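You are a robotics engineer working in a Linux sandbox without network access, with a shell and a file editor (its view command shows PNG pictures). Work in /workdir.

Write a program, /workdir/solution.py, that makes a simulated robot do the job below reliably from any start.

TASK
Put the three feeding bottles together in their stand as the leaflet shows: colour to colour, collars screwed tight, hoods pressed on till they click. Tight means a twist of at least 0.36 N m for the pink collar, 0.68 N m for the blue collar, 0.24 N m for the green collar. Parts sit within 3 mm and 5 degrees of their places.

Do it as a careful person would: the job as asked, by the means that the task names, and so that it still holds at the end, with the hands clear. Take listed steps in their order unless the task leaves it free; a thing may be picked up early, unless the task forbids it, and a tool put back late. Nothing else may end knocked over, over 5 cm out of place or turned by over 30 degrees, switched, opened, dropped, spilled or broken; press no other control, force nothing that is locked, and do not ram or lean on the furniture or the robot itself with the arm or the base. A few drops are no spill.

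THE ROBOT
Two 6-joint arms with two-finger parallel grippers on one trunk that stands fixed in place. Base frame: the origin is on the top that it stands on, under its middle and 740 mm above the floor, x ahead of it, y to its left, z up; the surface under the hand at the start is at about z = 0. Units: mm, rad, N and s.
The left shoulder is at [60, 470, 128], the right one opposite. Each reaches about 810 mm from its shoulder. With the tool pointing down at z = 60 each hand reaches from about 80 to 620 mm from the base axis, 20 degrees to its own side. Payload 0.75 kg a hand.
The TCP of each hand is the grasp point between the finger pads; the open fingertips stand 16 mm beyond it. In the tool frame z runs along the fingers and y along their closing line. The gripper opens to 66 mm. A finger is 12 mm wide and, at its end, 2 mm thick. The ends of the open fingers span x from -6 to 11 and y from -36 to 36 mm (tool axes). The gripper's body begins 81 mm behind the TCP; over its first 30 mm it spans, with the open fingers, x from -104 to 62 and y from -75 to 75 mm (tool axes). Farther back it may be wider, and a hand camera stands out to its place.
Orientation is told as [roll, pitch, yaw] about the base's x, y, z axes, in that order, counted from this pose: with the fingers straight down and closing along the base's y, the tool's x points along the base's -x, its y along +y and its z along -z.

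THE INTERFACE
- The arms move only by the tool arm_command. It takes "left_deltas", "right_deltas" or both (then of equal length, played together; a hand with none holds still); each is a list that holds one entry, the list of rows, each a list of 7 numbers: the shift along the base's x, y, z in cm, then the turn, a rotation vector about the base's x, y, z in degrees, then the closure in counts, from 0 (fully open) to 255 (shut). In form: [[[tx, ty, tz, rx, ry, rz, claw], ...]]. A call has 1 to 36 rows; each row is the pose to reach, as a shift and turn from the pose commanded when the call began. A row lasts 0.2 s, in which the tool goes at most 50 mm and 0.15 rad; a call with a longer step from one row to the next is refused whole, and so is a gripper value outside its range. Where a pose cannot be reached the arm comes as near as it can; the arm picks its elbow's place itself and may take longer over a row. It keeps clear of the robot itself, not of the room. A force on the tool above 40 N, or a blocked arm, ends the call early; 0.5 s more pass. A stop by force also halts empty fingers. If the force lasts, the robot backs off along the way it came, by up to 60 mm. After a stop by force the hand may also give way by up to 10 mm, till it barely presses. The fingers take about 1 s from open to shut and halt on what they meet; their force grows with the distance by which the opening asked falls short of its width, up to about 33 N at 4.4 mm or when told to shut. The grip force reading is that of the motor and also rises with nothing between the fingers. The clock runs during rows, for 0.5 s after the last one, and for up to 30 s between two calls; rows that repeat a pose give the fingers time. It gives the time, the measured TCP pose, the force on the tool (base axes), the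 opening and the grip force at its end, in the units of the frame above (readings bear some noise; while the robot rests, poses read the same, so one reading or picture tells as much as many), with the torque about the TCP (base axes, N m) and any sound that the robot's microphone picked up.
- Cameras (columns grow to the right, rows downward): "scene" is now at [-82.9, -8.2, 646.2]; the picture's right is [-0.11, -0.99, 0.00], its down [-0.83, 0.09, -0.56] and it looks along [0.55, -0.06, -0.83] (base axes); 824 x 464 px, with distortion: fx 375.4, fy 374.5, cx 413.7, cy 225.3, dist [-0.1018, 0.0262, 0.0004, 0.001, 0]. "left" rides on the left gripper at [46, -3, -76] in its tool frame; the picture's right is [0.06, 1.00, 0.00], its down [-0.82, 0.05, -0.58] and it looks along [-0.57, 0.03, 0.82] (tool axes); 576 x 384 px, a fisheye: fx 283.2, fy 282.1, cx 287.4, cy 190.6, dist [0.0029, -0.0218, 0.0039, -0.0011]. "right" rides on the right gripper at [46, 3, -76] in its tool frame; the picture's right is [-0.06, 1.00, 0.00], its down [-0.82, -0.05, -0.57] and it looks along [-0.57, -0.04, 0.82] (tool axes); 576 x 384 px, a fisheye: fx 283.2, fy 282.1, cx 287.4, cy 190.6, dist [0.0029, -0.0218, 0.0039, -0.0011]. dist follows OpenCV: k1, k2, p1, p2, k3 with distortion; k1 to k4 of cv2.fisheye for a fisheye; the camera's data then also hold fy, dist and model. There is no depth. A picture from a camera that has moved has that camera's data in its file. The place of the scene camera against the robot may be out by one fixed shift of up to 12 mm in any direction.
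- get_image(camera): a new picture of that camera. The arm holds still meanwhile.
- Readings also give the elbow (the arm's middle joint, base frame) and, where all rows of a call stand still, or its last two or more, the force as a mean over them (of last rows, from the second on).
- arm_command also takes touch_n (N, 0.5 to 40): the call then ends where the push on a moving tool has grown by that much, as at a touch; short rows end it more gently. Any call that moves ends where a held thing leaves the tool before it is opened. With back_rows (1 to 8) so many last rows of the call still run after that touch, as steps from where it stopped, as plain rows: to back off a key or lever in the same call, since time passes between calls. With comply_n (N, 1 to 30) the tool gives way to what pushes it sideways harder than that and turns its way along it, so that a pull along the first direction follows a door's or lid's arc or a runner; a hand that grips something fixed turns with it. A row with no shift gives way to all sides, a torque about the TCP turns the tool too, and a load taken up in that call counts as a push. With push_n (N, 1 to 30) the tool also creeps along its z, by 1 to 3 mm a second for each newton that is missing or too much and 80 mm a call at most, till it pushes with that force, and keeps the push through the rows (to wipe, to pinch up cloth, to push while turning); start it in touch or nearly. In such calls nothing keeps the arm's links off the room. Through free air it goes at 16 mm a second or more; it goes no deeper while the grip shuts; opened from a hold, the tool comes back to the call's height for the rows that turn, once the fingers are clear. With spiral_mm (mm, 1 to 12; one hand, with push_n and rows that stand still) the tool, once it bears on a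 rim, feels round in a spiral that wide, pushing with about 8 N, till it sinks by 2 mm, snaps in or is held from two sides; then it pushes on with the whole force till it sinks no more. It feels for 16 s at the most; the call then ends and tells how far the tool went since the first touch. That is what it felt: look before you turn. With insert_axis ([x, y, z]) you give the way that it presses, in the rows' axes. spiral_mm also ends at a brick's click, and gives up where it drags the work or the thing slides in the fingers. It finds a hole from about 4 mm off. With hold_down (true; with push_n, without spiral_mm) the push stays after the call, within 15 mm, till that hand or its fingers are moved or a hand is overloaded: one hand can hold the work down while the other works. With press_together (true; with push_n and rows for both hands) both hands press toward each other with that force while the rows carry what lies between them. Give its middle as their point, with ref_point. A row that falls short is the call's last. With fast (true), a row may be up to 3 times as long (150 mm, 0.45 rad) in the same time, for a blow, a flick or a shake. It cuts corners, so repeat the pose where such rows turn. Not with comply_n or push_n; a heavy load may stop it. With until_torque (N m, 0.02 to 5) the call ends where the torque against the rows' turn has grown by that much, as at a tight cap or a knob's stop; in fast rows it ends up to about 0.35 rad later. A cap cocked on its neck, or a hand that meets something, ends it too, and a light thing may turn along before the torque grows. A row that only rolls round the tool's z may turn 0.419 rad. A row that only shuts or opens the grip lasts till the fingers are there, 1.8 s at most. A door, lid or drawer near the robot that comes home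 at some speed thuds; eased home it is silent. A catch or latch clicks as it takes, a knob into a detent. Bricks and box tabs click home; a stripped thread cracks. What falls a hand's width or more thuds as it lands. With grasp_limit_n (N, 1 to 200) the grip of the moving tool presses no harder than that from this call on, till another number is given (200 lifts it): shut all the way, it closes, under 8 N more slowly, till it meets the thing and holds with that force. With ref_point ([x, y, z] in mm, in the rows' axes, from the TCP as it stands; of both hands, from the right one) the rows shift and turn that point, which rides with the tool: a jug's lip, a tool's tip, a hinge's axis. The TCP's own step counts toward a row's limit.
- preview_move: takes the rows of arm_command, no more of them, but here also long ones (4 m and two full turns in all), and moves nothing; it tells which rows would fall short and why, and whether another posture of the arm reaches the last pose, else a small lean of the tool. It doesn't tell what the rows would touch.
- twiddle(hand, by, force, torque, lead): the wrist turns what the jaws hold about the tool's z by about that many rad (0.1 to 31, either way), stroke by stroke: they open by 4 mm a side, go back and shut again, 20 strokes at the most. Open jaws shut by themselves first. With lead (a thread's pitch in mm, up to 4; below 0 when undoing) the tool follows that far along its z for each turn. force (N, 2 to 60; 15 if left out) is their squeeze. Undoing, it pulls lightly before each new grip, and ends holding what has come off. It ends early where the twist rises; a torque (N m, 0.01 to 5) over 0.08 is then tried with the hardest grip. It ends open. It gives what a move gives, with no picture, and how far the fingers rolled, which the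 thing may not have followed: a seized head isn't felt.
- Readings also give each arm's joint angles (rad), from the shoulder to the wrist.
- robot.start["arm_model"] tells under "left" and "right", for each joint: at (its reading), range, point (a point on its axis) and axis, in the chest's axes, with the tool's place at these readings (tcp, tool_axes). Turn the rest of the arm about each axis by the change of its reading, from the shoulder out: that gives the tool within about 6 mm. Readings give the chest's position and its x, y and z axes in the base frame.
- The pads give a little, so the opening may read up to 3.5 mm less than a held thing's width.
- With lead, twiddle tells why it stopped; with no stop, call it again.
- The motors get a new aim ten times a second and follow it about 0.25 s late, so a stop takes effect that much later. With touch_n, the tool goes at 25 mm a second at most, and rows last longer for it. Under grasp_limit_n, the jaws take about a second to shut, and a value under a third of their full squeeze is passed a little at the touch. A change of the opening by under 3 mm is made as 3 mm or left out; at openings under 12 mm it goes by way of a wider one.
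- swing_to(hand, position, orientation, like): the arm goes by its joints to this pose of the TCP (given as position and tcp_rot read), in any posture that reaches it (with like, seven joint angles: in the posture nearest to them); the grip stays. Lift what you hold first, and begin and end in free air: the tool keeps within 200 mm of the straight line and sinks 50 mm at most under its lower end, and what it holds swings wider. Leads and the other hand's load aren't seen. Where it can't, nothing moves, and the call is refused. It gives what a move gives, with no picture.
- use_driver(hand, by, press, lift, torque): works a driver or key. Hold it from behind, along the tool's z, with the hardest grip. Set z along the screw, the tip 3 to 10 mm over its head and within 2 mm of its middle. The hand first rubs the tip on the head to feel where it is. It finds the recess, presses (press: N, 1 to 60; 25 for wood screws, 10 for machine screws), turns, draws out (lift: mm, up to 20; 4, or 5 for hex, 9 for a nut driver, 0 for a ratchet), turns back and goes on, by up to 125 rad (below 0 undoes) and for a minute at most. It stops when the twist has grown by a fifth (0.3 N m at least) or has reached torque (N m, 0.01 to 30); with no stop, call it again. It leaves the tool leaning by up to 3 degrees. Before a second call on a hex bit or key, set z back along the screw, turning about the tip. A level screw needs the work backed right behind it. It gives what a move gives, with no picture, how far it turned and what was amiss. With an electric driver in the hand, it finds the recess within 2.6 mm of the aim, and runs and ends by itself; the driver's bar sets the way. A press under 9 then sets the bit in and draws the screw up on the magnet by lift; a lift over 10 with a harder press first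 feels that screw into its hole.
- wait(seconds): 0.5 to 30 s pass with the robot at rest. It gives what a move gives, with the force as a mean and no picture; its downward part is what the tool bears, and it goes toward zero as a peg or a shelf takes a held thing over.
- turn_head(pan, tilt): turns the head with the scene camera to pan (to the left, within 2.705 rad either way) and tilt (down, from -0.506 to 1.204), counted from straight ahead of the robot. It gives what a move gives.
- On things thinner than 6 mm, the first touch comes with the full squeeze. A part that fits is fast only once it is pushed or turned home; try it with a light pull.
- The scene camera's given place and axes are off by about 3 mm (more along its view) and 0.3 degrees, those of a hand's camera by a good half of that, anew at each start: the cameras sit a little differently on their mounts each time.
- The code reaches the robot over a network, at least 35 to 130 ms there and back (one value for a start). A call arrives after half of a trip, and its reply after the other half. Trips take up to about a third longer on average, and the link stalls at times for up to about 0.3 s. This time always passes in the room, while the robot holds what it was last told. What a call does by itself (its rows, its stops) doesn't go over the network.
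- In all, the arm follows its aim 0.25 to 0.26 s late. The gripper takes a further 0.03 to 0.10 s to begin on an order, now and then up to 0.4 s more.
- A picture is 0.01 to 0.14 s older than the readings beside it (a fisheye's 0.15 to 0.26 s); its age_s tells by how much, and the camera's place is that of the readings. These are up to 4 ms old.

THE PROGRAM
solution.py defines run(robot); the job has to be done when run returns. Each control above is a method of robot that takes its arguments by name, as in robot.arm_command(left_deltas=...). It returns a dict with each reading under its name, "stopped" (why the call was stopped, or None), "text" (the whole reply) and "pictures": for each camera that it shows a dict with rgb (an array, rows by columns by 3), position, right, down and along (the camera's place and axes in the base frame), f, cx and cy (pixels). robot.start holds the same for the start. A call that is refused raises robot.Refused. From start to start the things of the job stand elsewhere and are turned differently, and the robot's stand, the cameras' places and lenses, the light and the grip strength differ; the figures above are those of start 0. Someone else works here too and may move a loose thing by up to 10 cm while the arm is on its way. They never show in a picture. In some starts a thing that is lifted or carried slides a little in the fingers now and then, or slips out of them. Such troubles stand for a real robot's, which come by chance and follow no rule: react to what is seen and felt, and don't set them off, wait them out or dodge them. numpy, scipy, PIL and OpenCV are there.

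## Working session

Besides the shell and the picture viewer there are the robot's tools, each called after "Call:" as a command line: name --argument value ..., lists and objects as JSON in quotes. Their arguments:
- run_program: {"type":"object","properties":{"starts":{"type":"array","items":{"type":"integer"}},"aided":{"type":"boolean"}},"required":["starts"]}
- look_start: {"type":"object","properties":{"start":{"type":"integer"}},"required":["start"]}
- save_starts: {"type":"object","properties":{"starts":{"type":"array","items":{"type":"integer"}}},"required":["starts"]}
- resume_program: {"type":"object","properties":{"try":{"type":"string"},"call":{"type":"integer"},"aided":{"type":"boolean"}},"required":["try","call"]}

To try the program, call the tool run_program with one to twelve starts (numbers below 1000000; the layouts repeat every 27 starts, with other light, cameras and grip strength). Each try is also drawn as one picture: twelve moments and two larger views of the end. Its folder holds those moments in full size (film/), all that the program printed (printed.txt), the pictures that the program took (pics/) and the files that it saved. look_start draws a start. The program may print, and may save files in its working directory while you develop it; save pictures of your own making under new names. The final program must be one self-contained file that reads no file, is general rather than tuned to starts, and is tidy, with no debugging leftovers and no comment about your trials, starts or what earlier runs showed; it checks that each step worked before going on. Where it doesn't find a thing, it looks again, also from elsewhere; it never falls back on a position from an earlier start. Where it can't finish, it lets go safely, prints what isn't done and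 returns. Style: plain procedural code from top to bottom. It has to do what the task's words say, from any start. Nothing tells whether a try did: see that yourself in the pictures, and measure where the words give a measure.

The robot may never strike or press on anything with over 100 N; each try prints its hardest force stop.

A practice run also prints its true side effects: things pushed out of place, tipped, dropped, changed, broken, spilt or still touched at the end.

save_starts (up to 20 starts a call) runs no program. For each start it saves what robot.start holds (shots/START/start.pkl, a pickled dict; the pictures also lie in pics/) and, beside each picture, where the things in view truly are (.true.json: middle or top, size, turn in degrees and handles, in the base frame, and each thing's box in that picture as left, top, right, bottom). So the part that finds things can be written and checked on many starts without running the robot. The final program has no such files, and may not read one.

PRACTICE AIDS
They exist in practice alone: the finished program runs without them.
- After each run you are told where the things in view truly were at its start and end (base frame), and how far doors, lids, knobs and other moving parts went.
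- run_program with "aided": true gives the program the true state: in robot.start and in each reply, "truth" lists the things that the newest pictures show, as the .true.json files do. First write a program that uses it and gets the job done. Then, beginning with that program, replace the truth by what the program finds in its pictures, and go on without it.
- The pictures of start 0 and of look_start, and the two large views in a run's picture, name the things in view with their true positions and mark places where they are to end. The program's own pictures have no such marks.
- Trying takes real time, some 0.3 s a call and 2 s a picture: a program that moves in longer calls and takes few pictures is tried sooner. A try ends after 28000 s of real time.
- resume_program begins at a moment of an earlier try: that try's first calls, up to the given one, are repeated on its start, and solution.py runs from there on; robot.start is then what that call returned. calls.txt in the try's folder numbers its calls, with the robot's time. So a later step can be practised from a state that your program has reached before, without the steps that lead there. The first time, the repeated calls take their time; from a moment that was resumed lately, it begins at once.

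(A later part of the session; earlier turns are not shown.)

```bash
cd /workdir; cat src/p3*
```

```text
# ---------------------------------------------------------------- shapes

COLOURS = ("pink", "blue", "green")
MAT_TOP, PLATE_TOP = 8.0, 18.0

# Cross-sections: radius and height above the foot, anticlockwise.
PROFILES = {kind: np.array(points, float) for kind, points in {
    "ring": [(28, 0), (32, 0), (32.1, 22), (28, 22)],
    "bottle": [(0, 0), (26.5, 0), (26.8, 8), (25.6, 42), (27, 77), (27, 94), (20.3, 107), (20.3, 125), (0, 125)],
    "teat": [(0, 0), (14, 0), (17, 4), (17, 6), (20, 6), (20.2, 9), (14.6, 9), (14.6, 21.3), (12.2, 27),
             (7.9, 31), (5.2, 33.3), (5.6, 40), (4.7, 44), (2.4, 46), (0, 46)],
    "collar": [(22, 0), (27.3, 0), (27.5, 16), (24, 16), (23.7, 22.7), (15.7, 23), (15.7, 17), (22, 17)],
    "hood": [(0, 0), (26.8, 0), (27, 27.5), (20.2, 46), (12.5, 48.5), (0, 48.5)]}.items()}
HEIGHT = {kind: p[:, 1].max() for kind, p in PROFILES.items()}
RADIUS = {kind: p[:, 0].max() for kind, p in PROFILES.items()}
BAND = (77.0, 94.0)     # the only coloured stretch of a bottle

THINGS = []     # each: kind, colour, foot, axis, and the ring that it is seated over, if any
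ROOM = {}       # the mat, the leaflet and the cloth


def middle_of(thing):
    return thing["foot"] + thing["axis"] * HEIGHT[thing["kind"]] / 2


def name_of(thing):
    return thing["colour"] + " " + thing["kind"]


def lowest_point(kind, axis):
    """Height of the lowest point of a thing above its foot."""
    radius, height = PROFILES[kind].T
    return np.min(height * axis[2] - radius * np.hypot(axis[0], axis[1]))


def hull_points(thing):
    angles = np.arange(12) * np.pi / 6
    local = np.concatenate([np.column_stack([r * np.cos(angles), r * np.sin(angles), np.full(12, z)])
                            for r, z in PROFILES[thing["kind"]] if r > 0])
    return local @ frame_of(thing["axis"]).T + thing["foot"]


@lru_cache(None)
def section_image(kind):
    image = np.zeros((600, 160), np.uint8)
    cv2.fillPoly(image, [np.round((PROFILES[kind] + [0, 2]) * 4).astype(np.int32)], 1)
    return cv2.erode(image, np.ones((3, 3), np.uint8)).astype(bool)


def inside(kind, points):
    radius = np.minimum(np.hypot(points[..., 0], points[..., 1]) * 4 + 0.5, 159).astype(int)
    return section_image(kind)[np.clip((points[..., 2] + 2) * 4 + 0.5, 0, 599).astype(int), radius]


@lru_cache(None)
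def outline(kind, elevation_step, distance_step):
    """The outline seen from an eye in the thing's xz plane: points, outward normals, which are coloured."""
    distance, elevation = np.exp(distance_step / 12), np.radians(3 * elevation_step)
    eye = distance * np.array([np.cos(elevation), 0, np.sin(elevation)]) + UP * HEIGHT[kind] / 2
    step = np.clip(distance / 130, 1.5, 4)
    corners = PROFILES[kind]
    sides = np.roll(corners, -1, 0) - corners
    normals = unit(sides[:, ::-1] * [1, -1])
    pieces = []
    for i, (r, z) in enumerate(corners):
        angle = np.linspace(0, 2 * np.pi, int(2 * np.pi * r / step), endpoint=False)
        ring = np.column_stack([np.cos(angle), np.sin(angle), 0 * angle])
        before, after = (n[0] * (ring @ eye - r) + n[1] * (eye[2] - z) > 0 for n in normals[[i - 1, i]])
        band_edge = kind == "bottle" and z in BAND
        if band_edge:
            ring, out = ring[ring @ eye - r > 0.2 * distance], np.array([0, z - np.mean(BAND)])
        else:
            ring, out = ring[(before != after) & (sides[i - 1] @ normals[i] > 0)], normals[i - 1] + normals[i]
        pieces.append((ring * r + z * UP, np.cross(UP, ring), ring * out[0] + out[1] * UP, band_edge))
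        graze = (r * normals[i, 0] - normals[i, 1] * (eye[2] - z)) / (normals[i, 0] * eye[0] + 1e-9)
        if normals[i, 0] > 0.05 and abs(graze) < 1:
            count = max(1, int(np.linalg.norm(sides[i]) / step))
            for way in (1, -1):
                u = np.array([graze, way * np.sqrt(1 - graze ** 2), 0])
                run = np.tile(u * sides[i, 0] + sides[i, 1] * UP, (count, 1))
                points = u * r + z * UP + (np.arange(count)[:, None] + 0.5) / count * run
                pieces.append((points, run, 0 * run + u * normals[i, 0] + normals[i, 1] * UP, z == BAND[0]))
    points, runs, outs = (np.concatenate([p[k] for p in pieces]) for k in range(3))
    coloured = np.concatenate([np.full(len(p[0]), p[3] or kind != "bottle") for p in pieces])
    across = unit(np.cross(eye - points, runs))
    across *= np.sign(np.sum(across * outs, 1))[:, None]
    depths = np.concatenate([np.arange(1, 70, 1.5), -np.arange(1, 70, 1.5)])[:, None]
    hidden = inside(kind, (points + 0.3 * unit(outs))[:, None] + unit(eye - points)[:, None] * depths).any(1)
    keep = ~hidden | (coloured & (kind == "bottle"))
    return points[keep], across[keep], coloured[keep]


# ---------------------------------------------------------------- cameras

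MOUNT = {}      # per hand: its camera's place and axes in the tool frame, as told
GAINS = {}      # per camera: the white balance
ERRORS = np.zeros(42)
ERRORS_OF = {"left": slice(0, 18), "right": slice(18, 36), "scene": slice(36, 42)}
ARM_SPREAD = np.concatenate([np.radians([1, 1, 1, 3, 2, 4]), [3, 3, 2], [0.009] * 3, [1.5] * 3, [0.003] * 3])
ERROR_SPREAD = np.concatenate([ARM_SPREAD, ARM_SPREAD, [6] * 3, [0.006] * 3])


def told_pose(picture):
    u, _, v = np.linalg.svd(np.array([picture["right"], picture["down"], picture["along"]], float).T)
    return np.array(picture["position"], float), u @ v


def hand_camera(hand, arm, joints):
    tcp, axes = forward(arm, joints)[:2]
    return tcp + axes @ (MOUNT[hand][0] + arm["camera_shift"]), axes @ arm["camera_turn"] @ MOUNT[hand][1]


def camera_pose(view, errors):
    """Where a picture was truly taken from, given the errors of arms and cameras."""
    camera = view["camera"]
    error = errors[ERRORS_OF[camera]]
    if camera == "scene":
        return view["told"][0] + error[:3], turn(error[3:]) @ view["told"][1]
    return hand_camera(camera, arm_model(camera, error), view["joints"])


def project(view, points):
    x, y, z = np.moveaxis((points - view["place"]) @ view["axes"], -1, 0)
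    k = view["dist"]
    if view["fisheye"]:
        r = np.hypot(x, y) + 1e-9
        angle = np.arctan2(r, z)
        a = np.minimum(angle, 1.5) ** 2
        gain = angle * (1 + a * (k[0] + a * (k[1] + a * (k[2] + a * k[3])))) / r
        flat = [x * gain, y * gain]
    else:
        x, y = x / np.maximum(z, 1), y / np.maximum(z, 1)
        a = np.minimum(x * x + y * y, 4)
        gain = 1 + a * (k[0] + a * (k[1] + a * k[4]))
        flat = [x * gain + 2 * k[2] * x * y + k[3] * (a + 2 * x * x),
                y * gain + k[2] * (a + 2 * y * y) + 2 * k[3] * x * y]
    return np.stack(flat, -1) * view["focal"] + view["centre"]


def point_at(view, pixel, height):
    """Where the ray through a pixel comes down to a height; None if it doesn't."""
    aim = pixel
    for _ in range(8):
        flat = (aim - view["centre"]) / view["focal"]
        r = np.linalg.norm(flat) + 1e-9
        ray = view["axes"] @ np.append(flat, r / np.tan(r) if view["fisheye"] else 1)
        aim = aim + pixel - project(view, view["place"] + 100 * ray)
    if ray[2] > -0.15 or view["place"][2] < height:
        return None
    return view["place"] + ray * (height - view["place"][2]) / ray[2]


def sample(image, pixels):
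    flat = pixels.reshape(-1, pixels.shape[-2], 2).astype(np.float32)
    values = cv2.remap(image, flat[..., 0], flat[..., 1], cv2.INTER_LINEAR, borderMode=cv2.BORDER_REPLICATE)
    return values.reshape(pixels.shape[:-1] + image.shape[2:]).astype(np.float32)


def colour_share(view, rgb, colour):
    """How surely these values are of a colour, from 0 to 1."""
    r, g, b = np.moveaxis(rgb * GAINS[view["camera"]], -1, 0)
    top = np.maximum(np.maximum(r, g), b) + 25
    tests = {"pink": lambda: [(r - g, 0.08, 0.22), (b - g, -0.04, 0.03)],
             "green": lambda: [(g - np.maximum(r, b), 0.04, 0.2)],
             "blue": lambda: [(b - r, 0.22, 0.42), (b - g, 0.02, 0.08)],
             "latex": lambda: [(g - b, -0.02, 0.14), (r - g, -0.06, -0.01), (r - g, 0.3, 0.2)],
             "orange": lambda: [(r - g, 0.06, 0.12), (g - b, 0.12, 0.2)]}[colour]()
    lit = np.clip((top - 40) / 25, 0, 1)
    return lit * np.prod([np.clip((v / top - none) / (full - none), 0, 1) for v, none, full in tests], 0)


def take_view(robot, camera):
    """A new picture, with the pixels marked that the arms leave free."""
    picture = robot.get_image(camera=camera)["pictures"][camera]
    view = {"camera": camera, "rgb": cv2.GaussianBlur(np.ascontiguousarray(picture["rgb"]), (0, 0), 0.7),
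            "told": told_pose(picture), "fisheye": picture["model"] == "fisheye", "dist": picture["dist"],
            "focal": np.array([picture["f"], picture["fy"]]), "centre": np.array([picture["cx"], picture["cy"]]),
            "play": 0.01, "shift": np.zeros(3)}
    if camera in HANDS:
        axes = view["told"][1] @ MOUNT[camera][1].T
        view["joints"] = joints_at(camera, view["told"][0] - axes @ MOUNT[camera][0], axes)
    view["place"], view["axes"] = camera_pose(view, ERRORS)
    covered = np.zeros(view["rgb"].shape[:2], np.uint8)
    for hand in HANDS:
        centres, radii = arm_balls(hand, joints_now(hand), opening_now(hand))
        if hand == camera:
            centres, radii = centres[:ON_FINGERS], radii[:ON_FINGERS]
        sizes = 1.25 * view["focal"][0] * (radii + 2) / np.linalg.norm(centres - view["place"], axis=1) + 8
        for pixel, size in zip(np.clip(project(view, centres), -5000, 5000), sizes):
            cv2.circle(covered, (int(pixel[0]), int(pixel[1])), int(size), 1, -1)
    if view["fisheye"]:
        rows, columns = np.indices(covered.shape)
        covered |= np.hypot(columns - view["centre"][0], rows - view["centre"][1]) > 230
    view["free"] = cv2.dilate(covered & (view["rgb"].max(2) < 48), np.ones((7, 7), np.uint8)) == 0
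    view["free"][:3], view["free"][-3:], view["free"][:, :3], view["free"][:, -3:] = False, False, False, False
    return view


# ---------------------------------------------------------------- fitting shapes to pictures

# Edges are sought mainly in the hue, which shading and shadows leave alone.
CONTRAST = np.array([[0.1, 1, 0.58], [0.1, -1, 0.58], [0.1, 0, -1.16]], np.float32)


def seen_outline(view, thing):
    """The part of a thing's outline that a picture can show, and how much of the whole that is."""
    frame = frame_of(thing["axis"])
    eye = (view["place"] - middle_of(thing)) @ frame
    distance = max(np.linalg.norm(eye), 45)
    frame = frame @ about(2, np.arctan2(eye[1], eye[0]))
    points, across, coloured = outline(
        thing["kind"], round(np.degrees(np.arcsin(eye[2] / distance)) / 3), round(12 * np.log(distance)))
    points, across = points @ frame.T @ thing.get("squash", LEVEL) + thing["foot"], across @ frame.T
    pixels, beside = project(view, np.stack([points, points + 0.1 * across]))
    spots = np.clip(np.round(pixels), 0, np.array(view["free"].shape[::-1]) - 1).astype(int)
    keep = view["free"][spots[:, 1], spots[:, 0]]
    others = [t for t in THINGS if t is not thing] if keep.any() else []
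    if others:
        rays, sight = unit(view["place"] - points), unit(view["place"] - middle_of(thing))
        offsets = np.array([middle_of(t) for t in others]) - middle_of(thing)
        depths = offsets @ sight
        misses = np.linalg.norm(offsets - depths[:, None] * sight, axis=1)
        for other, depth, miss in zip(others, depths, misses):
            half, alike = 20 + HEIGHT[other["kind"]] / 2, other["colour"] == thing["colour"]
            if miss < half + 20 + HEIGHT[thing["kind"]] / 2 and depth < distance and (alike or depth > -2 * half):
                steps = np.sum((middle_of(other) - points) * rays, 1)[:, None] + np.arange(-half, half, 2.5)
                local = (points[:, None] + steps[..., None] * rays[:, None] - other["foot"]) @ frame_of(other["axis"])
                keep &= ~(inside(other["kind"], local) & ((steps > 1) | (alike and other["kind"] != "bottle"))).any(1)
    return {"points": points[keep], "across": across[keep], "coloured": coloured[keep], "pixels": pixels[keep],
            "normals": unit(beside - pixels)[keep], "scale": 10 * np.linalg.norm(beside - pixels, axis=1)[keep],
            "share": np.sum(keep & coloured) / max(coloured.sum(), 25)}


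def find_edges(view, thing, line, reach):
    """For each outline point: how far outward the picture's edge lies (px), and how clear it is."""
    reach = np.clip(reach * np.median(line["scale"]), 1.8, 22)
    t = np.arange(-reach - 2.5, reach + 2.6, 0.5)
    rgb = sample(view["rgb"], line["pixels"][:, None] + t[:, None] * line["normals"][:, None])
    share = np.maximum(colour_share(view, rgb, thing["colour"]), np.clip((rgb.min(2) - 215) / 50, 0, 0.45))
    change = (rgb[:, 5:-3] - rgb[:, 3:-5]) @ CONTRAST
    change[~line["coloured"], :, 0] *= 4
    slope = np.linalg.norm(change, axis=2)
    drop = np.where(line["coloured"][:, None], np.clip(share[:, :-8] - share[:, 8:], 0, 1), 0.35)
    t = t[4:-4]
    peak = (slope[:, 1:-1] >= slope[:, :-2]) & (slope[:, 1:-1] > slope[:, 2:])
    merit = peak * (drop * np.sqrt(np.minimum(slope, 30)) * np.exp(-0.5 * (t / reach) ** 2))[:, 1:-1]
    i, j = np.arange(len(slope)), merit.argmax(1) + 1
    a, b, c = slope[i, j - 1], slope[i, j], slope[i, j + 1]
    clarity = drop[i, j] * np.minimum(b / 6, 1) * (merit.max(1) > 0)
    offsets = t[j] + 0.25 * (a - c) / np.minimum(a - 2 * b + c, -1e-6)
    return np.where(clarity > 0.15, offsets, 0), np.where(clarity > 0.15, np.minimum(1.5 * clarity, 1), 0)


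def support(things, views):
    """Which share of the things' visible outline the pictures bear out, and how many outlines' worth they show."""
    scores, weights = [0.0], [1e-9]
    for view in views:
        for thing in things:
            line = seen_outline(view, thing)
            if line["share"] > 0.12:
                offsets, clarity = find_edges(view, thing, line, 2)
                found = (clarity > 0) & (np.abs(offsets) < 0.7 + 0.7 * line["scale"])
                glass = ~line["coloured"]
                score = found[~glass].mean()
                scores.append(score * (0.7 + 0.4 * found[glass].mean()) if glass.any() else score)
                weights.append(line["share"] * np.clip(np.median(line["scale"]), 0.3, 1))
    return np.average(scores, weights=weights), sum(weights)


def best_shift(view, things, reach):
    """The shift in the picture (px) that lays the things' outlines best on their colours, and how well."""
    steps = np.linspace(-reach, reach, 2 * min(int(reach / 1.5), 24) + 1)
    shifts = np.column_stack(combinations(steps, steps))[:, None]
    total, count = np.zeros(len(shifts)), 0
    for thing in things:
        line = seen_outline(view, thing)
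        chosen = np.flatnonzero(line["coloured"])[::max(1, line["coloured"].sum() // 40)]
        if len(chosen) > 8:
            if thing["colour"] not in view:
                view[thing["colour"]] = (255 * colour_share(view, view["rgb"], thing["colour"])).astype(np.uint8)
            pixels, off = line["pixels"][chosen] + shifts, line["normals"][chosen] * (1.5 + reach / 24)
            total += (sample(view[thing["colour"]], pixels - off) - sample(view[thing["colour"]], pixels + off)).sum(1)
            count += 255 * len(chosen)
    best = np.argmax(total * np.exp(-0.15 * np.sum(shifts[:, 0] ** 2, 1) / reach ** 2))
    return shifts[best, 0], total[best] / max(count, 1)


def move_things(things, shift, rotation=np.eye(3), pivot=np.zeros(3)):
    for thing in things:
        thing["foot"] = pivot + rotation @ (thing["foot"] - pivot) + shift
        thing["axis"] = rotation @ thing["axis"]


def slide_to_colours(view, things, reach):
    """Slides things level, by up to reach (mm), to where a picture shows their colours."""
    middle = np.mean([t["foot"] + t["axis"] * colour_height(t["kind"]) for t in things], 0)
    shift, merit = best_shift(view, things, reach * view["focal"][0] / np.linalg.norm(middle - view["place"]))
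    point = point_at(view, project(view, middle) + shift, middle[2])
    if point is None:
        return 0.0
    move_things(things, point - middle)
    return merit


def colour_height(kind):
    return np.mean(BAND) if kind == "bottle" else 0.45 * HEIGHT[kind]


def camera_slopes(view):
    """How the world seems to shift and turn in a picture with each of the errors."""
    if "slopes" not in view:
        view["slopes"] = np.zeros((6, len(ERRORS)))
        place, axes = camera_pose(view, ERRORS)
        for i in range(len(ERRORS))[ERRORS_OF[view["camera"]]]:
            p, r = camera_pose(view, ERRORS + 1e-5 * (np.arange(len(ERRORS)) == i))
            spin = (r @ axes.T)[[2, 0, 1], [1, 2, 0]]
            view["slopes"][:, i] = -np.concatenate([p - place + np.cross(place, spin), spin]) / 1e-5
    return view["slopes"]


def robust_step(rows, misses, weights, tolerance, spread, so_far):
    """A least-squares step that heeds the prior spread and discounts misses beyond the tolerance."""
    step = np.zeros(len(spread))
    for slack in (3, 1.5, 1, 1):
        weighted = rows.T * (weights / (1 + ((misses - rows @ step) / (slack * tolerance)) ** 2))
        step = np.linalg.solve(weighted @ rows + np.diag(spread ** -2.0), weighted @ misses - so_far / spread ** 2)
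    return step


def correct_cameras(step, views):
    ERRORS[:] += step
    for hand in HANDS:
        ARM[hand] = arm_model(hand, ERRORS[ERRORS_OF[hand]].copy())
    for view in views:
        view["place"], view["axes"] = camera_pose(view, ERRORS)


def adjust(bodies, views, reaches, calibrate=False):
    """Fits rigid bodies to the edges in the pictures, and with them the arms' errors or else the cameras' play.

    A body is its things, the spread of its shift (mm) and turn (degrees), and the axes of that spread.
    """
    first = 6 * len(bodies)
    spread = np.concatenate([np.array(body[1]) * np.repeat([1, np.pi / 180], 3) for body in bodies]
                            + [ERROR_SPREAD if calibrate else np.repeat([view["play"] for view in views], 3)])
    so_far = np.append(np.zeros(first), ERRORS if calibrate else [view["shift"] for view in views])
    for reach in reaches:
        terms = []
        pivots = [np.mean([t["foot"] + t["axis"] * min(colour_height(t["kind"]), 40) for t in b[0]], 0) for b in bodies]
        for i, (things, _, axes) in enumerate(bodies):
            for (k, view), thing in product(enumerate(views), things):
                line = seen_outline(view, thing)
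                if line["share"] < 0.1:
                    continue
                offsets, clarity = find_edges(view, thing, line, reach)
                if clarity[line["coloured"]].mean() < 0.2:
                    continue
                push = line["across"] * line["scale"][:, None]
                rows = np.zeros((len(push), len(spread)))
                rows[:, 6 * i:6 * i + 6] = np.hstack([push @ axes, np.cross(line["points"] - pivots[i], push) @ axes])
                if calibrate:
                    rows[:, first:] = np.hstack([push, np.cross(line["points"], push)]) @ camera_slopes(view)
                else:
                    rows[:, first + 3 * k:first + 3 * k + 3] = -push
                noise = 0.35 + 0.2 * line["scale"]
                terms.append((rows, offsets, clarity ** 2 / noise ** 2 * min(1, 20 / len(push)), noise * (0.7 + reach / 3)))
        if not terms:
            return
        step = robust_step(*map(np.concatenate, zip(*terms)), spread, so_far)
        so_far += step
        for i, (things, _, axes) in enumerate(bodies):
            move_things(things, axes @ step[6 * i:6 * i + 3], turn(axes @ step[6 * i + 3:6 * i + 6]), pivots[i])
        if calibrate:
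            correct_cameras(step[first:], views)
        else:
            for view, shift in zip(views, step[first:].reshape(-1, 3)):
                view.update(place=view["place"] + shift, shift=view["shift"] + shift)
```

```bash
cd /workdir; cat src/p4*
```

```text
# ---------------------------------------------------------------- finding things

TABLE = np.array([[230, -660], [720, 660]])     # where things are looked for
GRID = np.stack(np.meshgrid(np.arange(-30, 720, 3.0), np.arange(-660, 660, 3.0), indexing="ij"), -1)


def top_view(view, height):
    """The picture laid out on GRID at a height."""
    return sample(view["rgb"], project(view, np.dstack([GRID, np.full(GRID.shape[:2], height)])))


def find_rectangle(image, typical, half, seen_to):
    """Centre and axes of a bright rectangle in a top view, from its typical pixels and its edge up to some x."""
    slopes = np.array(np.gradient(cv2.GaussianBlur(image, (0, 0), 1)))
    slopes /= np.linalg.norm(slopes, axis=0) + 0.015
    filling = cv2.blur(typical.astype(np.float32), tuple(int(h / 1.5) for h in half[::-1]), borderType=cv2.BORDER_CONSTANT)
    size = int(np.hypot(*half) / 3) + 4
    spots = np.stack(np.meshgrid(*[3.0 * np.arange(-size, size + 1)] * 2, indexing="ij"), -1)
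    found = []
    for yaw in np.radians(np.arange(-18, 18.1, 1.2)):
        local = spots @ about(2, yaw)[:2, :2]
        filled = np.clip(0.5 - np.max(np.abs(local) - half, -1) / 6, 0, 1).astype(np.float32)
        merit = sum(cv2.filter2D(a, -1, b * (local[..., 0] < seen_to)) for a, b in zip(slopes, np.gradient(filled)))
        merit *= filling ** 3
        found.append((merit.max(), yaw, np.unravel_index(merit.argmax(), merit.shape)))
    _, yaw, spot = max(found)
    return np.append(GRID[spot], 0), about(2, yaw)


def on_mat(point):
    """How far inside the mat's edge a point lies."""
    centre, axes, half = ROOM["mat"]
    return np.min(half[:2] - np.abs((point - centre) @ axes)[..., :2], -1)


def floor_at(point):
    return MAT_TOP if on_mat(point) > 0 else 0.0


def find_room(view):
    """Finds the mat, the leaflet on its dark base and the cloth in the scene picture."""
    rgb = top_view(view, MAT_TOP) + 15
    blueness = np.log(rgb[..., 2] / rgb[..., 0])
    half = np.array([150.0, 350.0, MAT_TOP])
    ROOM["mat"] = (*find_rectangle(blueness, blueness > np.percentile(blueness, 76), half[:2], 200), half)
    grey = top_view(view, 2).mean(2) + 15
    dark = (grey < 0.55 * np.median(grey)) & (np.abs(GRID[..., 1]) < 350)
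    centre, axes = find_rectangle(-np.log(grey), dark, np.array([96.0, 210.0]), 70)
    ROOM["leaflet"] = (centre + axes @ [18.5, 0, 133], axes @ about(1, np.radians(-30)), np.array([4, 212, 155]))
    ROOM["easel"] = (centre + axes @ [-40, 0, 110], axes, np.array([56, 212, 110]))
    orange = colour_share(view, top_view(view, 45), "orange") > 0.5
    count, labels, stats, _ = cv2.connectedComponentsWithStats(cv2.morphologyEx(
        orange.astype(np.uint8), cv2.MORPH_OPEN, np.ones((5, 5), np.uint8)))
    spots = [GRID[labels == i].mean(0) for i in range(1, count) if stats[i, 4] > 1000]
    ROOM["cloth"] = [[*spot, h / 2, 0, 0, 1, r, h / 2] for spot in spots for r, h in ((105, 30), (85, 75), (62, 112))]


def balance_white(views):
    """Sets each camera's gains so that the mat has the same colour in all of them."""
    centre, axes, half = ROOM["mat"]
    points = centre + (np.stack(combinations(np.linspace(-1, 1, 12), np.linspace(-1, 1, 24), [1.2]), 1) * half * 0.8) @ axes.T
    for camera in {view["camera"] for view in views}:
        values = []
        for view in (v for v in views if v["camera"] == camera):
            pixels = project(view, points)
            values.append(sample(view["rgb"], pixels)[np.all(np.abs(pixels - view["centre"]) < view["centre"], 1)])
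        values = np.concatenate(values)
        values = values[(values.min(1) > 60) & (values.max(1) < 245)]
        if len(values) > 30:
            GAINS[camera] = (np.array([0.9, 1, 1.1]) / np.median(values / values[:, 1:2], 0)).astype(np.float32)


def missing():
    """Kind and colour of all that isn't known at present."""
    wanted = [(kind, colour) for kind in ("ring", "bottle", "collar", "hood") for colour in COLOURS]
    wanted += [("teat", "latex")] * 3
    for thing in THINGS:
        wanted.remove((thing["kind"], thing["colour"]))
    return wanted


def blank_sheet(mask, view, centre, axes, half):
    """Clears the pixels that show a flat sheet, which spans the y and z of its axes."""
    steps = np.linspace(-1, 1, 9)
    pixels = project(view, centre + (np.column_stack(combinations([0], steps, steps)) * half) @ axes.T).reshape(9, 9, 2)
    for i, j in product(range(8), range(8)):
        cell = pixels[i:i + 2, j:j + 2].reshape(4, 2)
        if np.ptp(cell, axis=0).max() < 250:
            cv2.fillConvexPoly(mask, cv2.convexHull(cell.astype(np.int32)), 0)


def loose_blobs(view, colour):
    """Size (mm2) and centre pixel of each patch of a colour over the table that no known thing explains."""
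    mask = ((colour_share(view, view["rgb"], colour) > 0.65) & view["free"]).astype(np.uint8)
    blank_sheet(mask, view, *ROOM["leaflet"])
    if colour == "latex":
        blank_sheet(mask, view, np.array([TABLE[1, 0] + 130, 0, 0]), about(1, np.pi / 2), np.array([0, 900, 150]))
    for thing in THINGS:
        if thing["colour"] == colour and (middle_of(thing) - view["place"]) @ view["axes"][:, 2] > 0:
            hull = cv2.convexHull(np.round(project(view, hull_points(thing))).astype(np.int32))
            cv2.fillConvexPoly(mask, hull, 0)
            cv2.polylines(mask, [hull], True, 0, 6)
    _, _, stats, pixels = cv2.connectedComponentsWithStats(mask)
    blobs = []
    for area, pixel in zip(stats[1:, 4], pixels[1:]):
        point = point_at(view, pixel, 45) if area > 25 else None
        if point is not None and np.all((point[:2] > TABLE[0] - 40) & (point[:2] < TABLE[1] + 70)):
            size = area * (np.linalg.norm(point - view["place"]) / view["focal"][0]) ** 2
            if 200 < size < 12000:
                blobs.append((size, pixel))
    return blobs


def postures(kind, fallen):
    """The axes with which a thing may stand or lie."""
    rise = {"bottle": 0.0, "teat": -0.2, "collar": 0.0, "hood": 0.0}.get(kind)
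    if kind == "ring" or not (fallen or kind == "bottle"):
        return [UP]
    return [UP] + [-UP] * fallen + [unit(np.array([np.cos(a), np.sin(a), rise])) for a in np.arange(12) * np.pi / 6]


def views_of(thing, views, count=6):
    """The pictures that show a thing best."""
    merit = [seen_outline(v, thing)["share"] / np.linalg.norm(middle_of(thing) - v["place"]) for v in views]
    return [views[i] for i in np.argsort(merit)[::-1][:count] if merit[i] > 0]


def free_body(thing):
    return [thing], [8, 8, 3, 1, 1, 1] if thing["kind"] == "ring" else [8, 8, 4, 10, 10, 10], LEVEL


def clashes(thing):
    """Whether a supposed thing would be where a known one is, or off the table."""
    middle = middle_of(thing)
    rest = thing["foot"][2] + lowest_point(thing["kind"], thing["axis"]) - (10 if thing["kind"] == "ring" else 0)
    return (np.any(middle[:2] < TABLE[0]) or np.any(middle[:2] > TABLE[1]) or not -9 < rest < 24
            or any(np.linalg.norm(middle - middle_of(t)) < 28 for t in THINGS if t is not thing))


def explain_blob(view, pixel, colour, views, fallen):
    """The missing thing, in the pose, that fits a patch of colour best; with its support."""
    guesses = []
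    for kind in sorted({kind for kind, c in missing() if c == colour}):
        for axis in postures(kind, fallen):
            foot_height = (PLATE_TOP if kind == "ring" else 6) - lowest_point(kind, axis)
            point = point_at(view, pixel, foot_height + axis[2] * colour_height(kind))
            if point is not None:
                guess = {"kind": kind, "colour": colour, "axis": axis, "foot": point - axis * colour_height(kind),
                         "ring": None, "unsure": fallen and kind != "ring"}
                guesses.append((slide_to_colours(view, [guess], 24), guess))
    best = 0.0, None
    for merit, guess in sorted(guesses, key=lambda g: -g[0])[:8 if fallen else 5]:
        near = views_of(guess, views, 5) if merit > 0.15 else []
        if not near:
            continue
        adjust([free_body(guess)], near, (7, 4, 3, 2))
        rivals = [guess]
        if guess["kind"] == "bottle" and lean_of(guess["axis"]) > 45:
            rivals.append(dict(guess, foot=guess["foot"] + guess["axis"] * sum(BAND), axis=-guess["axis"]))
        for rival in rivals:
            score, seen = support([rival], near)
            score *= min(1, 0.55 + seen)
            if score > best[0] and not clashes(rival):
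                best = score, rival
    return best


def search(views, fallen=False):
    """Adds to THINGS whatever of the missing things these pictures show."""
    for colour in COLOURS + ("latex",):
        tried = []
        for enough in (0.72, 0.6, 0.5):
            for view in views:
                fresh = True
                while fresh and any(c == colour for _, c in missing()):
                    fresh = False
                    for _, pixel in sorted(loose_blobs(view, colour), key=lambda b: -b[0]):
                        known = [t for t in tried if t[0] is view and np.linalg.norm(t[1] - pixel) < 3]
                        score, thing = known[0][2] if known else explain_blob(view, pixel, colour, views, fallen)
                        tried.append((view, pixel, (score, thing)))
                        if score > enough and (thing["kind"], colour) in missing() and not clashes(thing):
                            THINGS.append(thing)
                            fresh = True
                            break


def rest_body(thing):
    """A thing as a body for fitting; one that stands flat is put straight and kept so."""
    flat = lean_of(thing["axis"]) < 4 and abs(on_mat(thing["foot"])) > 6
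    if thing["kind"] == "ring" or (flat and abs(thing["foot"][2] - floor_at(thing["foot"])) < 6):
        height = PLATE_TOP if thing["kind"] == "ring" else floor_at(thing["foot"])
        thing["foot"] = np.append(middle_of(thing)[:2], height)
        thing["axis"] = UP
        return [thing], [8, 8, 0.4, 0.4, 0.4, 0.4], LEVEL
    return [thing], [8, 8, 3, 6, 6, 6], LEVEL


def aim_cameras(views):
    """A first estimate of the arms' errors, from where the hands' pictures show the things' colours."""
    for reach in (45, 14):
        rows, misses = [], []
        for view, thing in product(views, THINGS):
            point = thing["foot"] + thing["axis"] * colour_height(thing["kind"])
            if view["fisheye"] and np.linalg.norm(point - view["place"]) < 520 and seen_outline(view, thing)["share"] > 0.6:
                shift, merit = best_shift(view, [thing], reach)
                if merit > 0.3:
                    push = (project(view, point + 0.1 * np.eye(3)) - project(view, point)).T / 0.1
                    rows.append(np.hstack([push, np.cross(point, push)]) @ camera_slopes(view))
                    misses.append(shift)
        if rows:
            correct_cameras(robust_step(np.vstack(rows), np.concatenate(misses), 1 / 60, reach / 5, ERROR_SPREAD, ERRORS), views)


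def calibrate(views):
    """Finds all things, and with them the errors of the arms and cameras; views[0] is the scene's."""
    GAINS.update({camera: np.ones(3, np.float32) for camera in ERRORS_OF})
    find_room(views[0])
    balance_white(views)
    search(views[:1])
    aim_cameras(views)
    adjust([free_body(t) for t in THINGS], views, (7, 5, 3), calibrate=True)
    THINGS[:] = [t for t in THINGS if support([t], views_of(t, views))[0] > 0.6]
    search(views)
    adjust([free_body(t) for t in THINGS], views, (3, 2), calibrate=True)
    find_room(views[0])
    adjust([rest_body(t) for t in THINGS], views, (3, 2, 2), calibrate=True)
```

```bash
cd /workdir; cat src/p5*
```

```text
# ---------------------------------------------------------------- planning

PARTS = ("bottle", "teat", "collar", "hood")    # in the leaflet's order
GRIP_POINT = np.array([3.0, 0.0, 8.0])          # the middle of the pads, in tool axes
APPROACH = 70                                   # how far a hand comes and goes along its fingers
GRIP_HEIGHT = {"ring": 17, "bottle": 86, "teat": 20.5, "collar": 11, "hood": 15}
OPENING = {"ring": 22, "bottle": 66, "teat": 46, "collar": 66, "hood": 66}
LIFT = {"ring": 80, "bottle": 52, "teat": 45, "collar": 62, "hood": 55}
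SEAT = {"bottle": 0, "teat": 119, "collar": 117.5, "hood": 128}     # above the ring's foot
THREAD_DEPTH, THREAD_TURN = 6, 760              # mm and degrees from laid on to tight

# Cylinders (radius, from, to) that cover a thing at rest; circles of balls (spread, height, radius) in the hand.
BULK = {"ring": [(32, 0, 22), (50, -10, 0)], "bottle": [(27, 0, 104), (20.5, 104, 125)],
        "teat": [(20.2, 0, 9), (14.6, 9, 27), (6, 27, 46)], "collar": [(27.5, 0, 23)],
        "hood": [(27, 0, 36), (21, 36, 48.5)]}
LOAD = {"ring": [(28, 6, 24)], "bottle": [(13, 13, 15), (0, 42, 29), (0, 76, 29), (0, 106, 24)],
        "teat": [(10, 7, 11), (0, 32, 15)], "collar": [(14, 11.5, 14)], "hood": [(13, 13, 15), (0, 26, 26)]}
NO_LOAD = np.zeros((0, 4))
HELD = {hand: [] for hand in HANDS}     # what a hand carries: each thing, with its foot and axis in tool axes
CHANCE = np.random.default_rng(1)


def without(things, some):
    return [t for t in things if not any(t is s for s in some)]


def rings():
    """The stand's rings, from one end to the other."""
    found = sorted((t for t in THINGS if t["kind"] == "ring"), key=name_of)
    if len(found) == 3:
        middle = min(found, key=lambda t: sum(np.linalg.norm(t["foot"] - o["foot"]) for o in found))
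        found = without(found, [middle])
        found.insert(1, middle)
    return found


def ring_of(colour):
    return next(ring for ring in rings() if ring["colour"] == colour)


def stack_of(colour, things=THINGS):
    """The parts that are seated over a ring, from the bottom up."""
    return sorted((t for t in things if t["ring"] == colour), key=lambda t: PARTS.index(t["kind"]))


def carried():
    return [thing for hand in HANDS for thing, _, _ in HELD[hand]]


def loose_parts():
    return without([t for t in THINGS if t["kind"] != "ring" and not t["ring"]], carried())


def seat_of(kind, ring):
    """A part as it sits in its place over a ring."""
    return {"kind": kind, "colour": "latex" if kind == "teat" else ring["colour"],
            "foot": ring["foot"] + SEAT[kind] * UP, "axis": UP, "ring": ring["colour"]}


def filled(stand, last="collar"):
    """The stand with all parts in it up to a kind."""
    return stand + [seat_of(kind, ring) for ring in stand for kind in PARTS[:PARTS.index(last) + 1]]


def obstacles(things):
    rows = [[*(t["foot"] + t["axis"] * (low + high) / 2), *t["axis"], radius, (high - low) / 2]
            for t in things for radius, low, high in BULK[t["kind"]]]
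    return np.array(rows + ROOM["cloth"]).reshape(-1, 8)


def load_balls(hand):
    rows = [[*(foot + frame_of(axis) @ [spread * np.cos(a), spread * np.sin(a), height]), radius]
            for thing, foot, axis in HELD[hand] for spread, height, radius in LOAD[thing["kind"]]
            for a in np.arange(6 if spread else 1) * np.pi / 3]
    return np.array(rows).reshape(-1, 4)


def clearance(centres, radii, things, floor_weight):
    """The least gap between each set of balls and the things and the room."""
    gaps = cylinder_distances(centres, obstacles(things))
    for box in ("leaflet", "easel"):
        gaps = np.minimum(gaps, box_distances(centres, ROOM[box]) - 4)
    floor = np.minimum(centres[..., 2], box_distances(centres, ROOM["mat"]))
    return np.minimum(gaps - radii, floor_weight * (floor - radii)).min(-1)


def rate_grips(hand, tcp, axes, opening, lift, things, touched, least=2):
    """How well a hand can come to each of some poses and lift from there; 0 where it can't."""
    back = APPROACH * axes[..., 2]
    stations = [tcp, tcp - back / 2, tcp - back] + [tcp + share * lift * UP for share in (0.5, 1) if lift]
    joints = inverse(ARM[hand], np.array(stations), axes)
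    room, gap = joint_room(joints).min(0) + 0.01 * (2 - least), np.full(len(tcp), 22.0)
    for station in joints:
        left = (room > 0) & (gap > least)
        if left.any():
            centres, radii = arm_balls(hand, station[left], opening)
            gap[left] = np.min([gap[left], clearance(centres, radii, without(things, touched), 3), np.min(
                cylinder_distances(centres[:, ON_FINGERS:], obstacles(touched)) - radii[ON_FINGERS:], 1)], 0)
    return (room > 0) * (gap > least) * (12 * np.log1p(np.maximum(gap, 0) / 4) + 25 * np.clip(room, 0, 0.3))


def rate_at(hand, place, tcp, axes, things, least=2):
    """Rates grips on a part at this place, where the fingers may come near it and the parts under it."""
    touched = [place] + (stack_of(place["ring"], things) if place["ring"] else [])
    return rate_grips(hand, tcp, axes, OPENING[place["kind"]], LIFT[place["kind"]], things, touched, least)


TILTS, HEADINGS = np.arange(-22.5, 151, 7.5), np.arange(0, 360, 7.5)
GRIPS = tool_axes(*combinations(TILTS, HEADINGS)[::-1])     # relative to an upright part


def grip_tcp(thing, axes):
    return thing["foot"] + thing["axis"] * GRIP_HEIGHT[thing["kind"]] - axes @ GRIP_POINT


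def grip_table(hand, place, things):
    """The rating of each grip on a part, by tilt and heading against its axis."""
    axes = frame_of(place["axis"]) @ GRIPS
    return rate_at(hand, place, grip_tcp(place, axes), axes, things).reshape(len(TILTS), -1)


def best_link(thing, goal, things):
    """Merit, hand and tool axes of the best grip that takes a part from where it is to a goal."""
    best = 0, None, None
    for hand in HANDS:
        here = grip_table(hand, thing, things)
        if here.any():
            a, b = here.max(1), grip_table(hand, goal, without(things, [thing])).max(1)
            merit = a * b / (a + b + 1e-9) * (1 - np.abs(TILTS - 20) / 250)
            i = merit.argmax()
            if merit[i] > best[0]:
                best = merit[i], hand, frame_of(thing["axis"]) @ GRIPS[i * len(HEADINGS) + here[i].argmax()]
    return best


def placing_pose(hand, goal):
    """The best TCP and tool axes that bring the carried part to a goal; None if there are none."""
    thing, foot, axis = HELD[hand][0]
    axes = frame_of(goal["axis"]) @ about(2, np.radians(HEADINGS)) @ frame_of(axis).T
    merit = rate_at(hand, goal, goal["foot"] - axes @ foot, axes, without(THINGS, [thing]))
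    best = axes[merit.argmax()]
    return (goal["foot"] - best @ foot, best) if merit.any() else None


def off_stand(points, stand):
    """Level distance from the line between the outer rings."""
    a, b = stand[0]["foot"][:2], stand[2]["foot"][:2]
    along = np.clip((points[..., :2] - a) @ (b - a) / np.sum((b - a) ** 2), 0, 1)
    return np.linalg.norm(points[..., :2] - a - along[..., None] * (b - a), axis=-1)


def free_places(thing, stand, axes, hands):
    """Places on the mat where these hands can let a part wait with one of some axes; the best first."""
    spots = np.column_stack(combinations(np.arange(330, 641, 15.0), np.arange(-450, 451, 15.0), [MAT_TOP + 20]))
    others = obstacles(without(THINGS, [thing]))
    others[:, 6] += 0.15 * others[:, 7]
    room = cylinder_distances(spots, others)
    reach = np.min([np.linalg.norm(spots - ARM[hand]["shoulder"], axis=1) for hand in hands], 0)
    merit = (np.minimum(room, 85) + 0.5 * np.minimum(off_stand(spots, stand), 210)
             - 0.03 * np.linalg.norm(spots - thing["foot"], axis=1) - 0.08 * np.abs(spots[:, 0] - 470))
    merit *= (on_mat(spots) > 34) & (off_stand(spots, stand) > 105) & (room > 42) & (reach < 740)
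    merit *= (np.linalg.norm((spots - middle_of(thing))[:, :2], axis=1) > 30) & (off_stand(spots, rings()) > 105)
    places = []
    while merit.max() > 0 and len(places) < 24:
        spot = spots[merit.argmax()]
        merit *= np.linalg.norm(spots - spot, axis=1) > 44
        for axis in axes:
            foot = spot - axis * HEIGHT[thing["kind"]] / 2
            foot[2] = MAT_TOP - lowest_point(thing["kind"], axis)
            places.append({"kind": thing["kind"], "colour": thing["colour"], "foot": foot, "axis": axis, "ring": None})
    return places


def is_vacant(place):
    return cylinder_distances(hull_points(place), obstacles(without(THINGS, carried()))).min() > 4


def reaches_seat(place, part, stand):
    """Whether a part can be taken from a place straight to a seat in this stand when its turn comes."""
    kind = part["kind"]
    later = filled(stand, kind) + [t for t in without(loose_parts(), [part]) if PARTS.index(t["kind"]) >= PARTS.index(kind)]
    return any(best_link(place, seat_of(kind, ring), later)[0] > 4
               for ring in stand if part["colour"] in (ring["colour"], "latex"))


def waiting_place(part, stand, lying=False):
    """A place to which a part can be moved now, upright or on its side, and from which it gets to its seat."""
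    hands = [hand for hand in HANDS if grip_table(hand, part, THINGS).any()]
    axes = postures(part["kind"], True)[2::3] if lying else [UP]
    for place in free_places(part, stand, axes, hands) if hands else ():
        if best_link(part, place, THINGS)[0] > 3 and reaches_seat(place, part, stand):
            return place
    return None


def bearing(hand, point):
    x, y, _ = point - ARM[hand]["shoulder"]
    return np.degrees(np.arctan2(y, x))


def screw_plan(ring, things):
    """How one hand holds a bottle while the other turns its collar: the turner's tilt, first heading and stroke."""
    touched = stack_of(ring["colour"], things)
    best, plan = 0, None
    for turner in HANDS:
        holder = OTHER[turner]
        tilts, headings = combinations([4, 11, 18, 25, 32], bearing(turner, ring["foot"]) + np.arange(-110, 111, 5))
        axes = tool_axes(headings, tilts)
        tcp = ring["foot"] + (SEAT["collar"] + 8) * UP - axes @ GRIP_POINT
        usable = rate_grips(turner, tcp, axes, 66, 0, things, touched) > 10
        if not usable.any():
            continue
        turning = arm_balls(turner, inverse(ARM[turner], tcp[usable], axes[usable]), 66)
        leans, ways, heights = combinations([58, 67, 76, 85], bearing(holder, ring["foot"]) + np.arange(-60, 61, 6), [46, 58, 70, 82])
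        hold_axes = tool_axes(ways, leans)
        hold_tcp = ring["foot"] + heights[:, None] * UP - hold_axes @ GRIP_POINT
        merit = rate_grips(holder, hold_tcp, hold_axes, 66, 0, things, touched)
        for i in np.argsort(-merit * (1 + 0.3 * np.sin(np.arange(len(merit)) ** 2)))[:min(20, np.sum(merit > 0))]:
            free = usable.copy()
            free[usable] = ball_gaps(*turning, *arm_balls(holder, inverse(ARM[holder], hold_tcp[i], hold_axes[i]), 54)) > 10
            runs = free.reshape(5, -1).astype(int)
            for k in range(1, runs.shape[1]):
                runs[:, k] *= runs[:, k - 1] + 1
            strokes = 5 * (runs.ravel() - 1)
            worth = (strokes >= 20) * (np.minimum(strokes, 110) + 0.01 * strokes - 0.6 * tilts + 2.5 * merit[i])
            j = worth.argmax()
            if worth[j] > best:
                stroke = min(strokes[j], 110)
                best, plan = worth[j], {"turner": turner, "tilt": tilts[j], "stroke": stroke,
                                        "first": headings[j] - (strokes[j] - stroke) / 2,
                                        "hold_axes": hold_axes[i], "hold_height": heights[i], "hold_merit": merit[i]}
    return plan


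def fit_for_work(stand, demand):
    """Whether both hands have room to work on all three bottles in a stand that stands so."""
    for ring in sorted(stand, key=lambda r: -r["foot"][0]):
        plan = screw_plan(ring, filled(stand))
        if not plan or plan["stroke"] < 55 * demand or plan["hold_merit"] < 15 * demand:
            return False
        tables = [grip_table(hand, seat_of("collar", ring), filled(stand)) for hand in HANDS]
        if min(np.sum(table.max(1) > 10) for table in tables) < 3 * demand:
            return False
    return True


def in_the_way(part, stand):
    """Whether a part lies where the stand is to go, or couldn't be brought to its seat there."""
    return (stand[1] is not rings()[1] and off_stand(hull_points(part), stand).min() < 60) or not reaches_seat(part, part, stand)


def stand_places():
    """Places for the stand, lengthwise between the arms, each with a guess at the trouble it brings."""
    parts = np.array([[t["foot"] + t["axis"] * HEIGHT[t["kind"]] * share for share in (0.2, 0.8)] for t in loose_parts()])
    found = []
    for x, y, yaw in product((450, 462, 478, 500), (-110, -85, -60, -35, 35, 60, 85, 110), range(-30, 31, 10)):
        feet = np.array([x, y, PLATE_TOP]) + np.outer([-85, 0, 85], about(2, np.radians(yaw))[:, 0])
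        if on_mat(feet).min() > 14 and box_distances(feet, ROOM["leaflet"]).min() > 58:
            stand = [dict(ring, foot=foot) for ring, foot in zip(rings(), feet)]
            crowding = np.sum(np.clip((120 - off_stand(parts.reshape(-1, 2, 3), stand).min(1)) / 35, 0, 1))
            found.append((crowding + (x - 450) / 50 + abs(abs(feet[2, 1]) - 48) / 30 + abs(yaw) / 50, stand))
    return sorted(found, key=lambda f: f[0])


def best_stand_place():
    """The stand as it had best stand: fit for work, within reach, and with the fewest parts to move first."""
    least, best, weighed = 99, None, 0
    for guess, stand in stand_places():
        if weighed >= 8 and least < 3 or weighed >= 20 or least < 0.3 * guess:
            break
        if fit_for_work(stand, 1):
            weighed += 1
            for goal in (stand, [dict(ring, foot=other["foot"]) for ring, other in zip(stand, stand[::-1])]):
                trouble = 0.3 * guess + (0 if stand_link(goal)[0] > 5 else 7)
                for part in loose_parts():
                    if trouble < least and in_the_way(part, goal):
                        trouble += 1 if trouble + 1 >= least or waiting_place(part, goal) else 4
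                if trouble < least:
                    least, best = trouble, goal
    return best


def stand_link(goal):
    """Merit, hand and the two poses for carrying the stand to a goal by the wall of its middle ring."""
    stand = rings()
    headings, tilts, sides = combinations(np.arange(0, 360, 10), [-15, 0, 10, 20, 30], [-30, 30])
    axes = tool_axes(headings, tilts)
    tcp = grip_tcp(stand[1], axes) + sides[:, None] * axes[..., 1]
    yaws = [np.arctan2(*(s[2]["foot"] - s[0]["foot"])[1::-1]) for s in (stand, goal)]
    rotation = about(2, yaws[1] - yaws[0])
    end = goal[1]["foot"] + (tcp - stand[1]["foot"]) @ rotation.T, rotation @ axes
    staying = [t for t in loose_parts() if off_stand(hull_points(t), goal).min() >= 60]
    best = 0, None, None, None
    for hand in HANDS:
        a = rate_grips(hand, tcp, axes, OPENING["ring"], LIFT["ring"], staying + stand, [stand[1]])
        b = rate_grips(hand, *end, OPENING["ring"], LIFT["ring"], staying + goal, [goal[1]])
        merit = a * b / (a + b + 1e-9) * (1 - np.abs(tilts - 10) / 100)
        i = merit.argmax()
        if merit[i] > best[0]:
            best = merit[i], hand, (tcp[i], axes[i]), (end[0][i], end[1][i])
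    return best


def travel_gaps(hand, joints):
    """The room around an arm on its way, with what it carries."""
    balls = arm_balls(hand, joints, opening_now(hand) if HELD[hand] else 66, load_balls(hand))
    other = arm_balls(OTHER[hand], joints_now(OTHER[hand]), 66)
    return np.minimum(clearance(*balls, without(THINGS, carried()), 0.6), ball_gaps(*balls, *other) - 8)


def route(hand, goal):
    """Corners of a free way from the arm's joints to others; None if none is found."""
    arm, ends = ARM[hand], np.array([joints_now(hand), goal])
    tcp, axes = forward(arm, ends)[:2]
    inward = unit((arm["shoulder"] - tcp) * [1, 1, 0])
    nodes = [inverse(arm, tcp + rise * UP + pull * inward - back * axes[..., 2], axes)
             for rise, pull, back in product((0, 40, 100, 180), (0, 60, 150), (0, 60))][1:]
    nodes.append(ends[0] + CHANCE.random((40, 6)) * (ends[1] - ends[0]) + CHANCE.normal([0, -0.35, 0, 0, 0, 0], 0.2, (40, 6)))
    nodes = np.vstack([ends, np.clip(np.vstack(nodes), JOINT_LOW, JOINT_HIGH)])
    gaps = travel_gaps(hand, nodes)
    places, turned = forward(arm, nodes)[:2]
    swings = np.arccos(np.clip((np.einsum("aij,bij->ab", turned, turned) - 1) / 2, -1, 1))
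    cost = (np.hypot(np.linalg.norm(places - places[:, None], axis=2) / 42, swings / 0.13)
            + np.abs(nodes - nodes[:, None]).max(2) + 1 + np.maximum(30 - gaps, 0) / 10)
    cost[:, gaps < min(gaps[:2].min(), 14)] = np.inf
    free = set()
    for _ in range(400):
        before = dijkstra(cost, indices=0, return_predecessors=True)[1]
        if before[1] < 0:
            break
        way = [1]
        while way[0] != 0:
            way.insert(0, before[way[0]])
        for a, b in zip(way, way[1:]):
            if (a, b) not in free:
                joints = np.linspace(nodes[a], nodes[b], int(4 * cost[a, b]))
                away = np.linalg.norm(forward(arm, joints)[0][:, None] - tcp, axis=2)
                if np.any(travel_gaps(hand, joints) < np.minimum((gaps[:2] - 2 + 0.12 * away).min(1), 16)):
                    cost[a, b] = np.inf
                    break
                free.add((a, b))
        else:
            return nodes[way]
    return None
```

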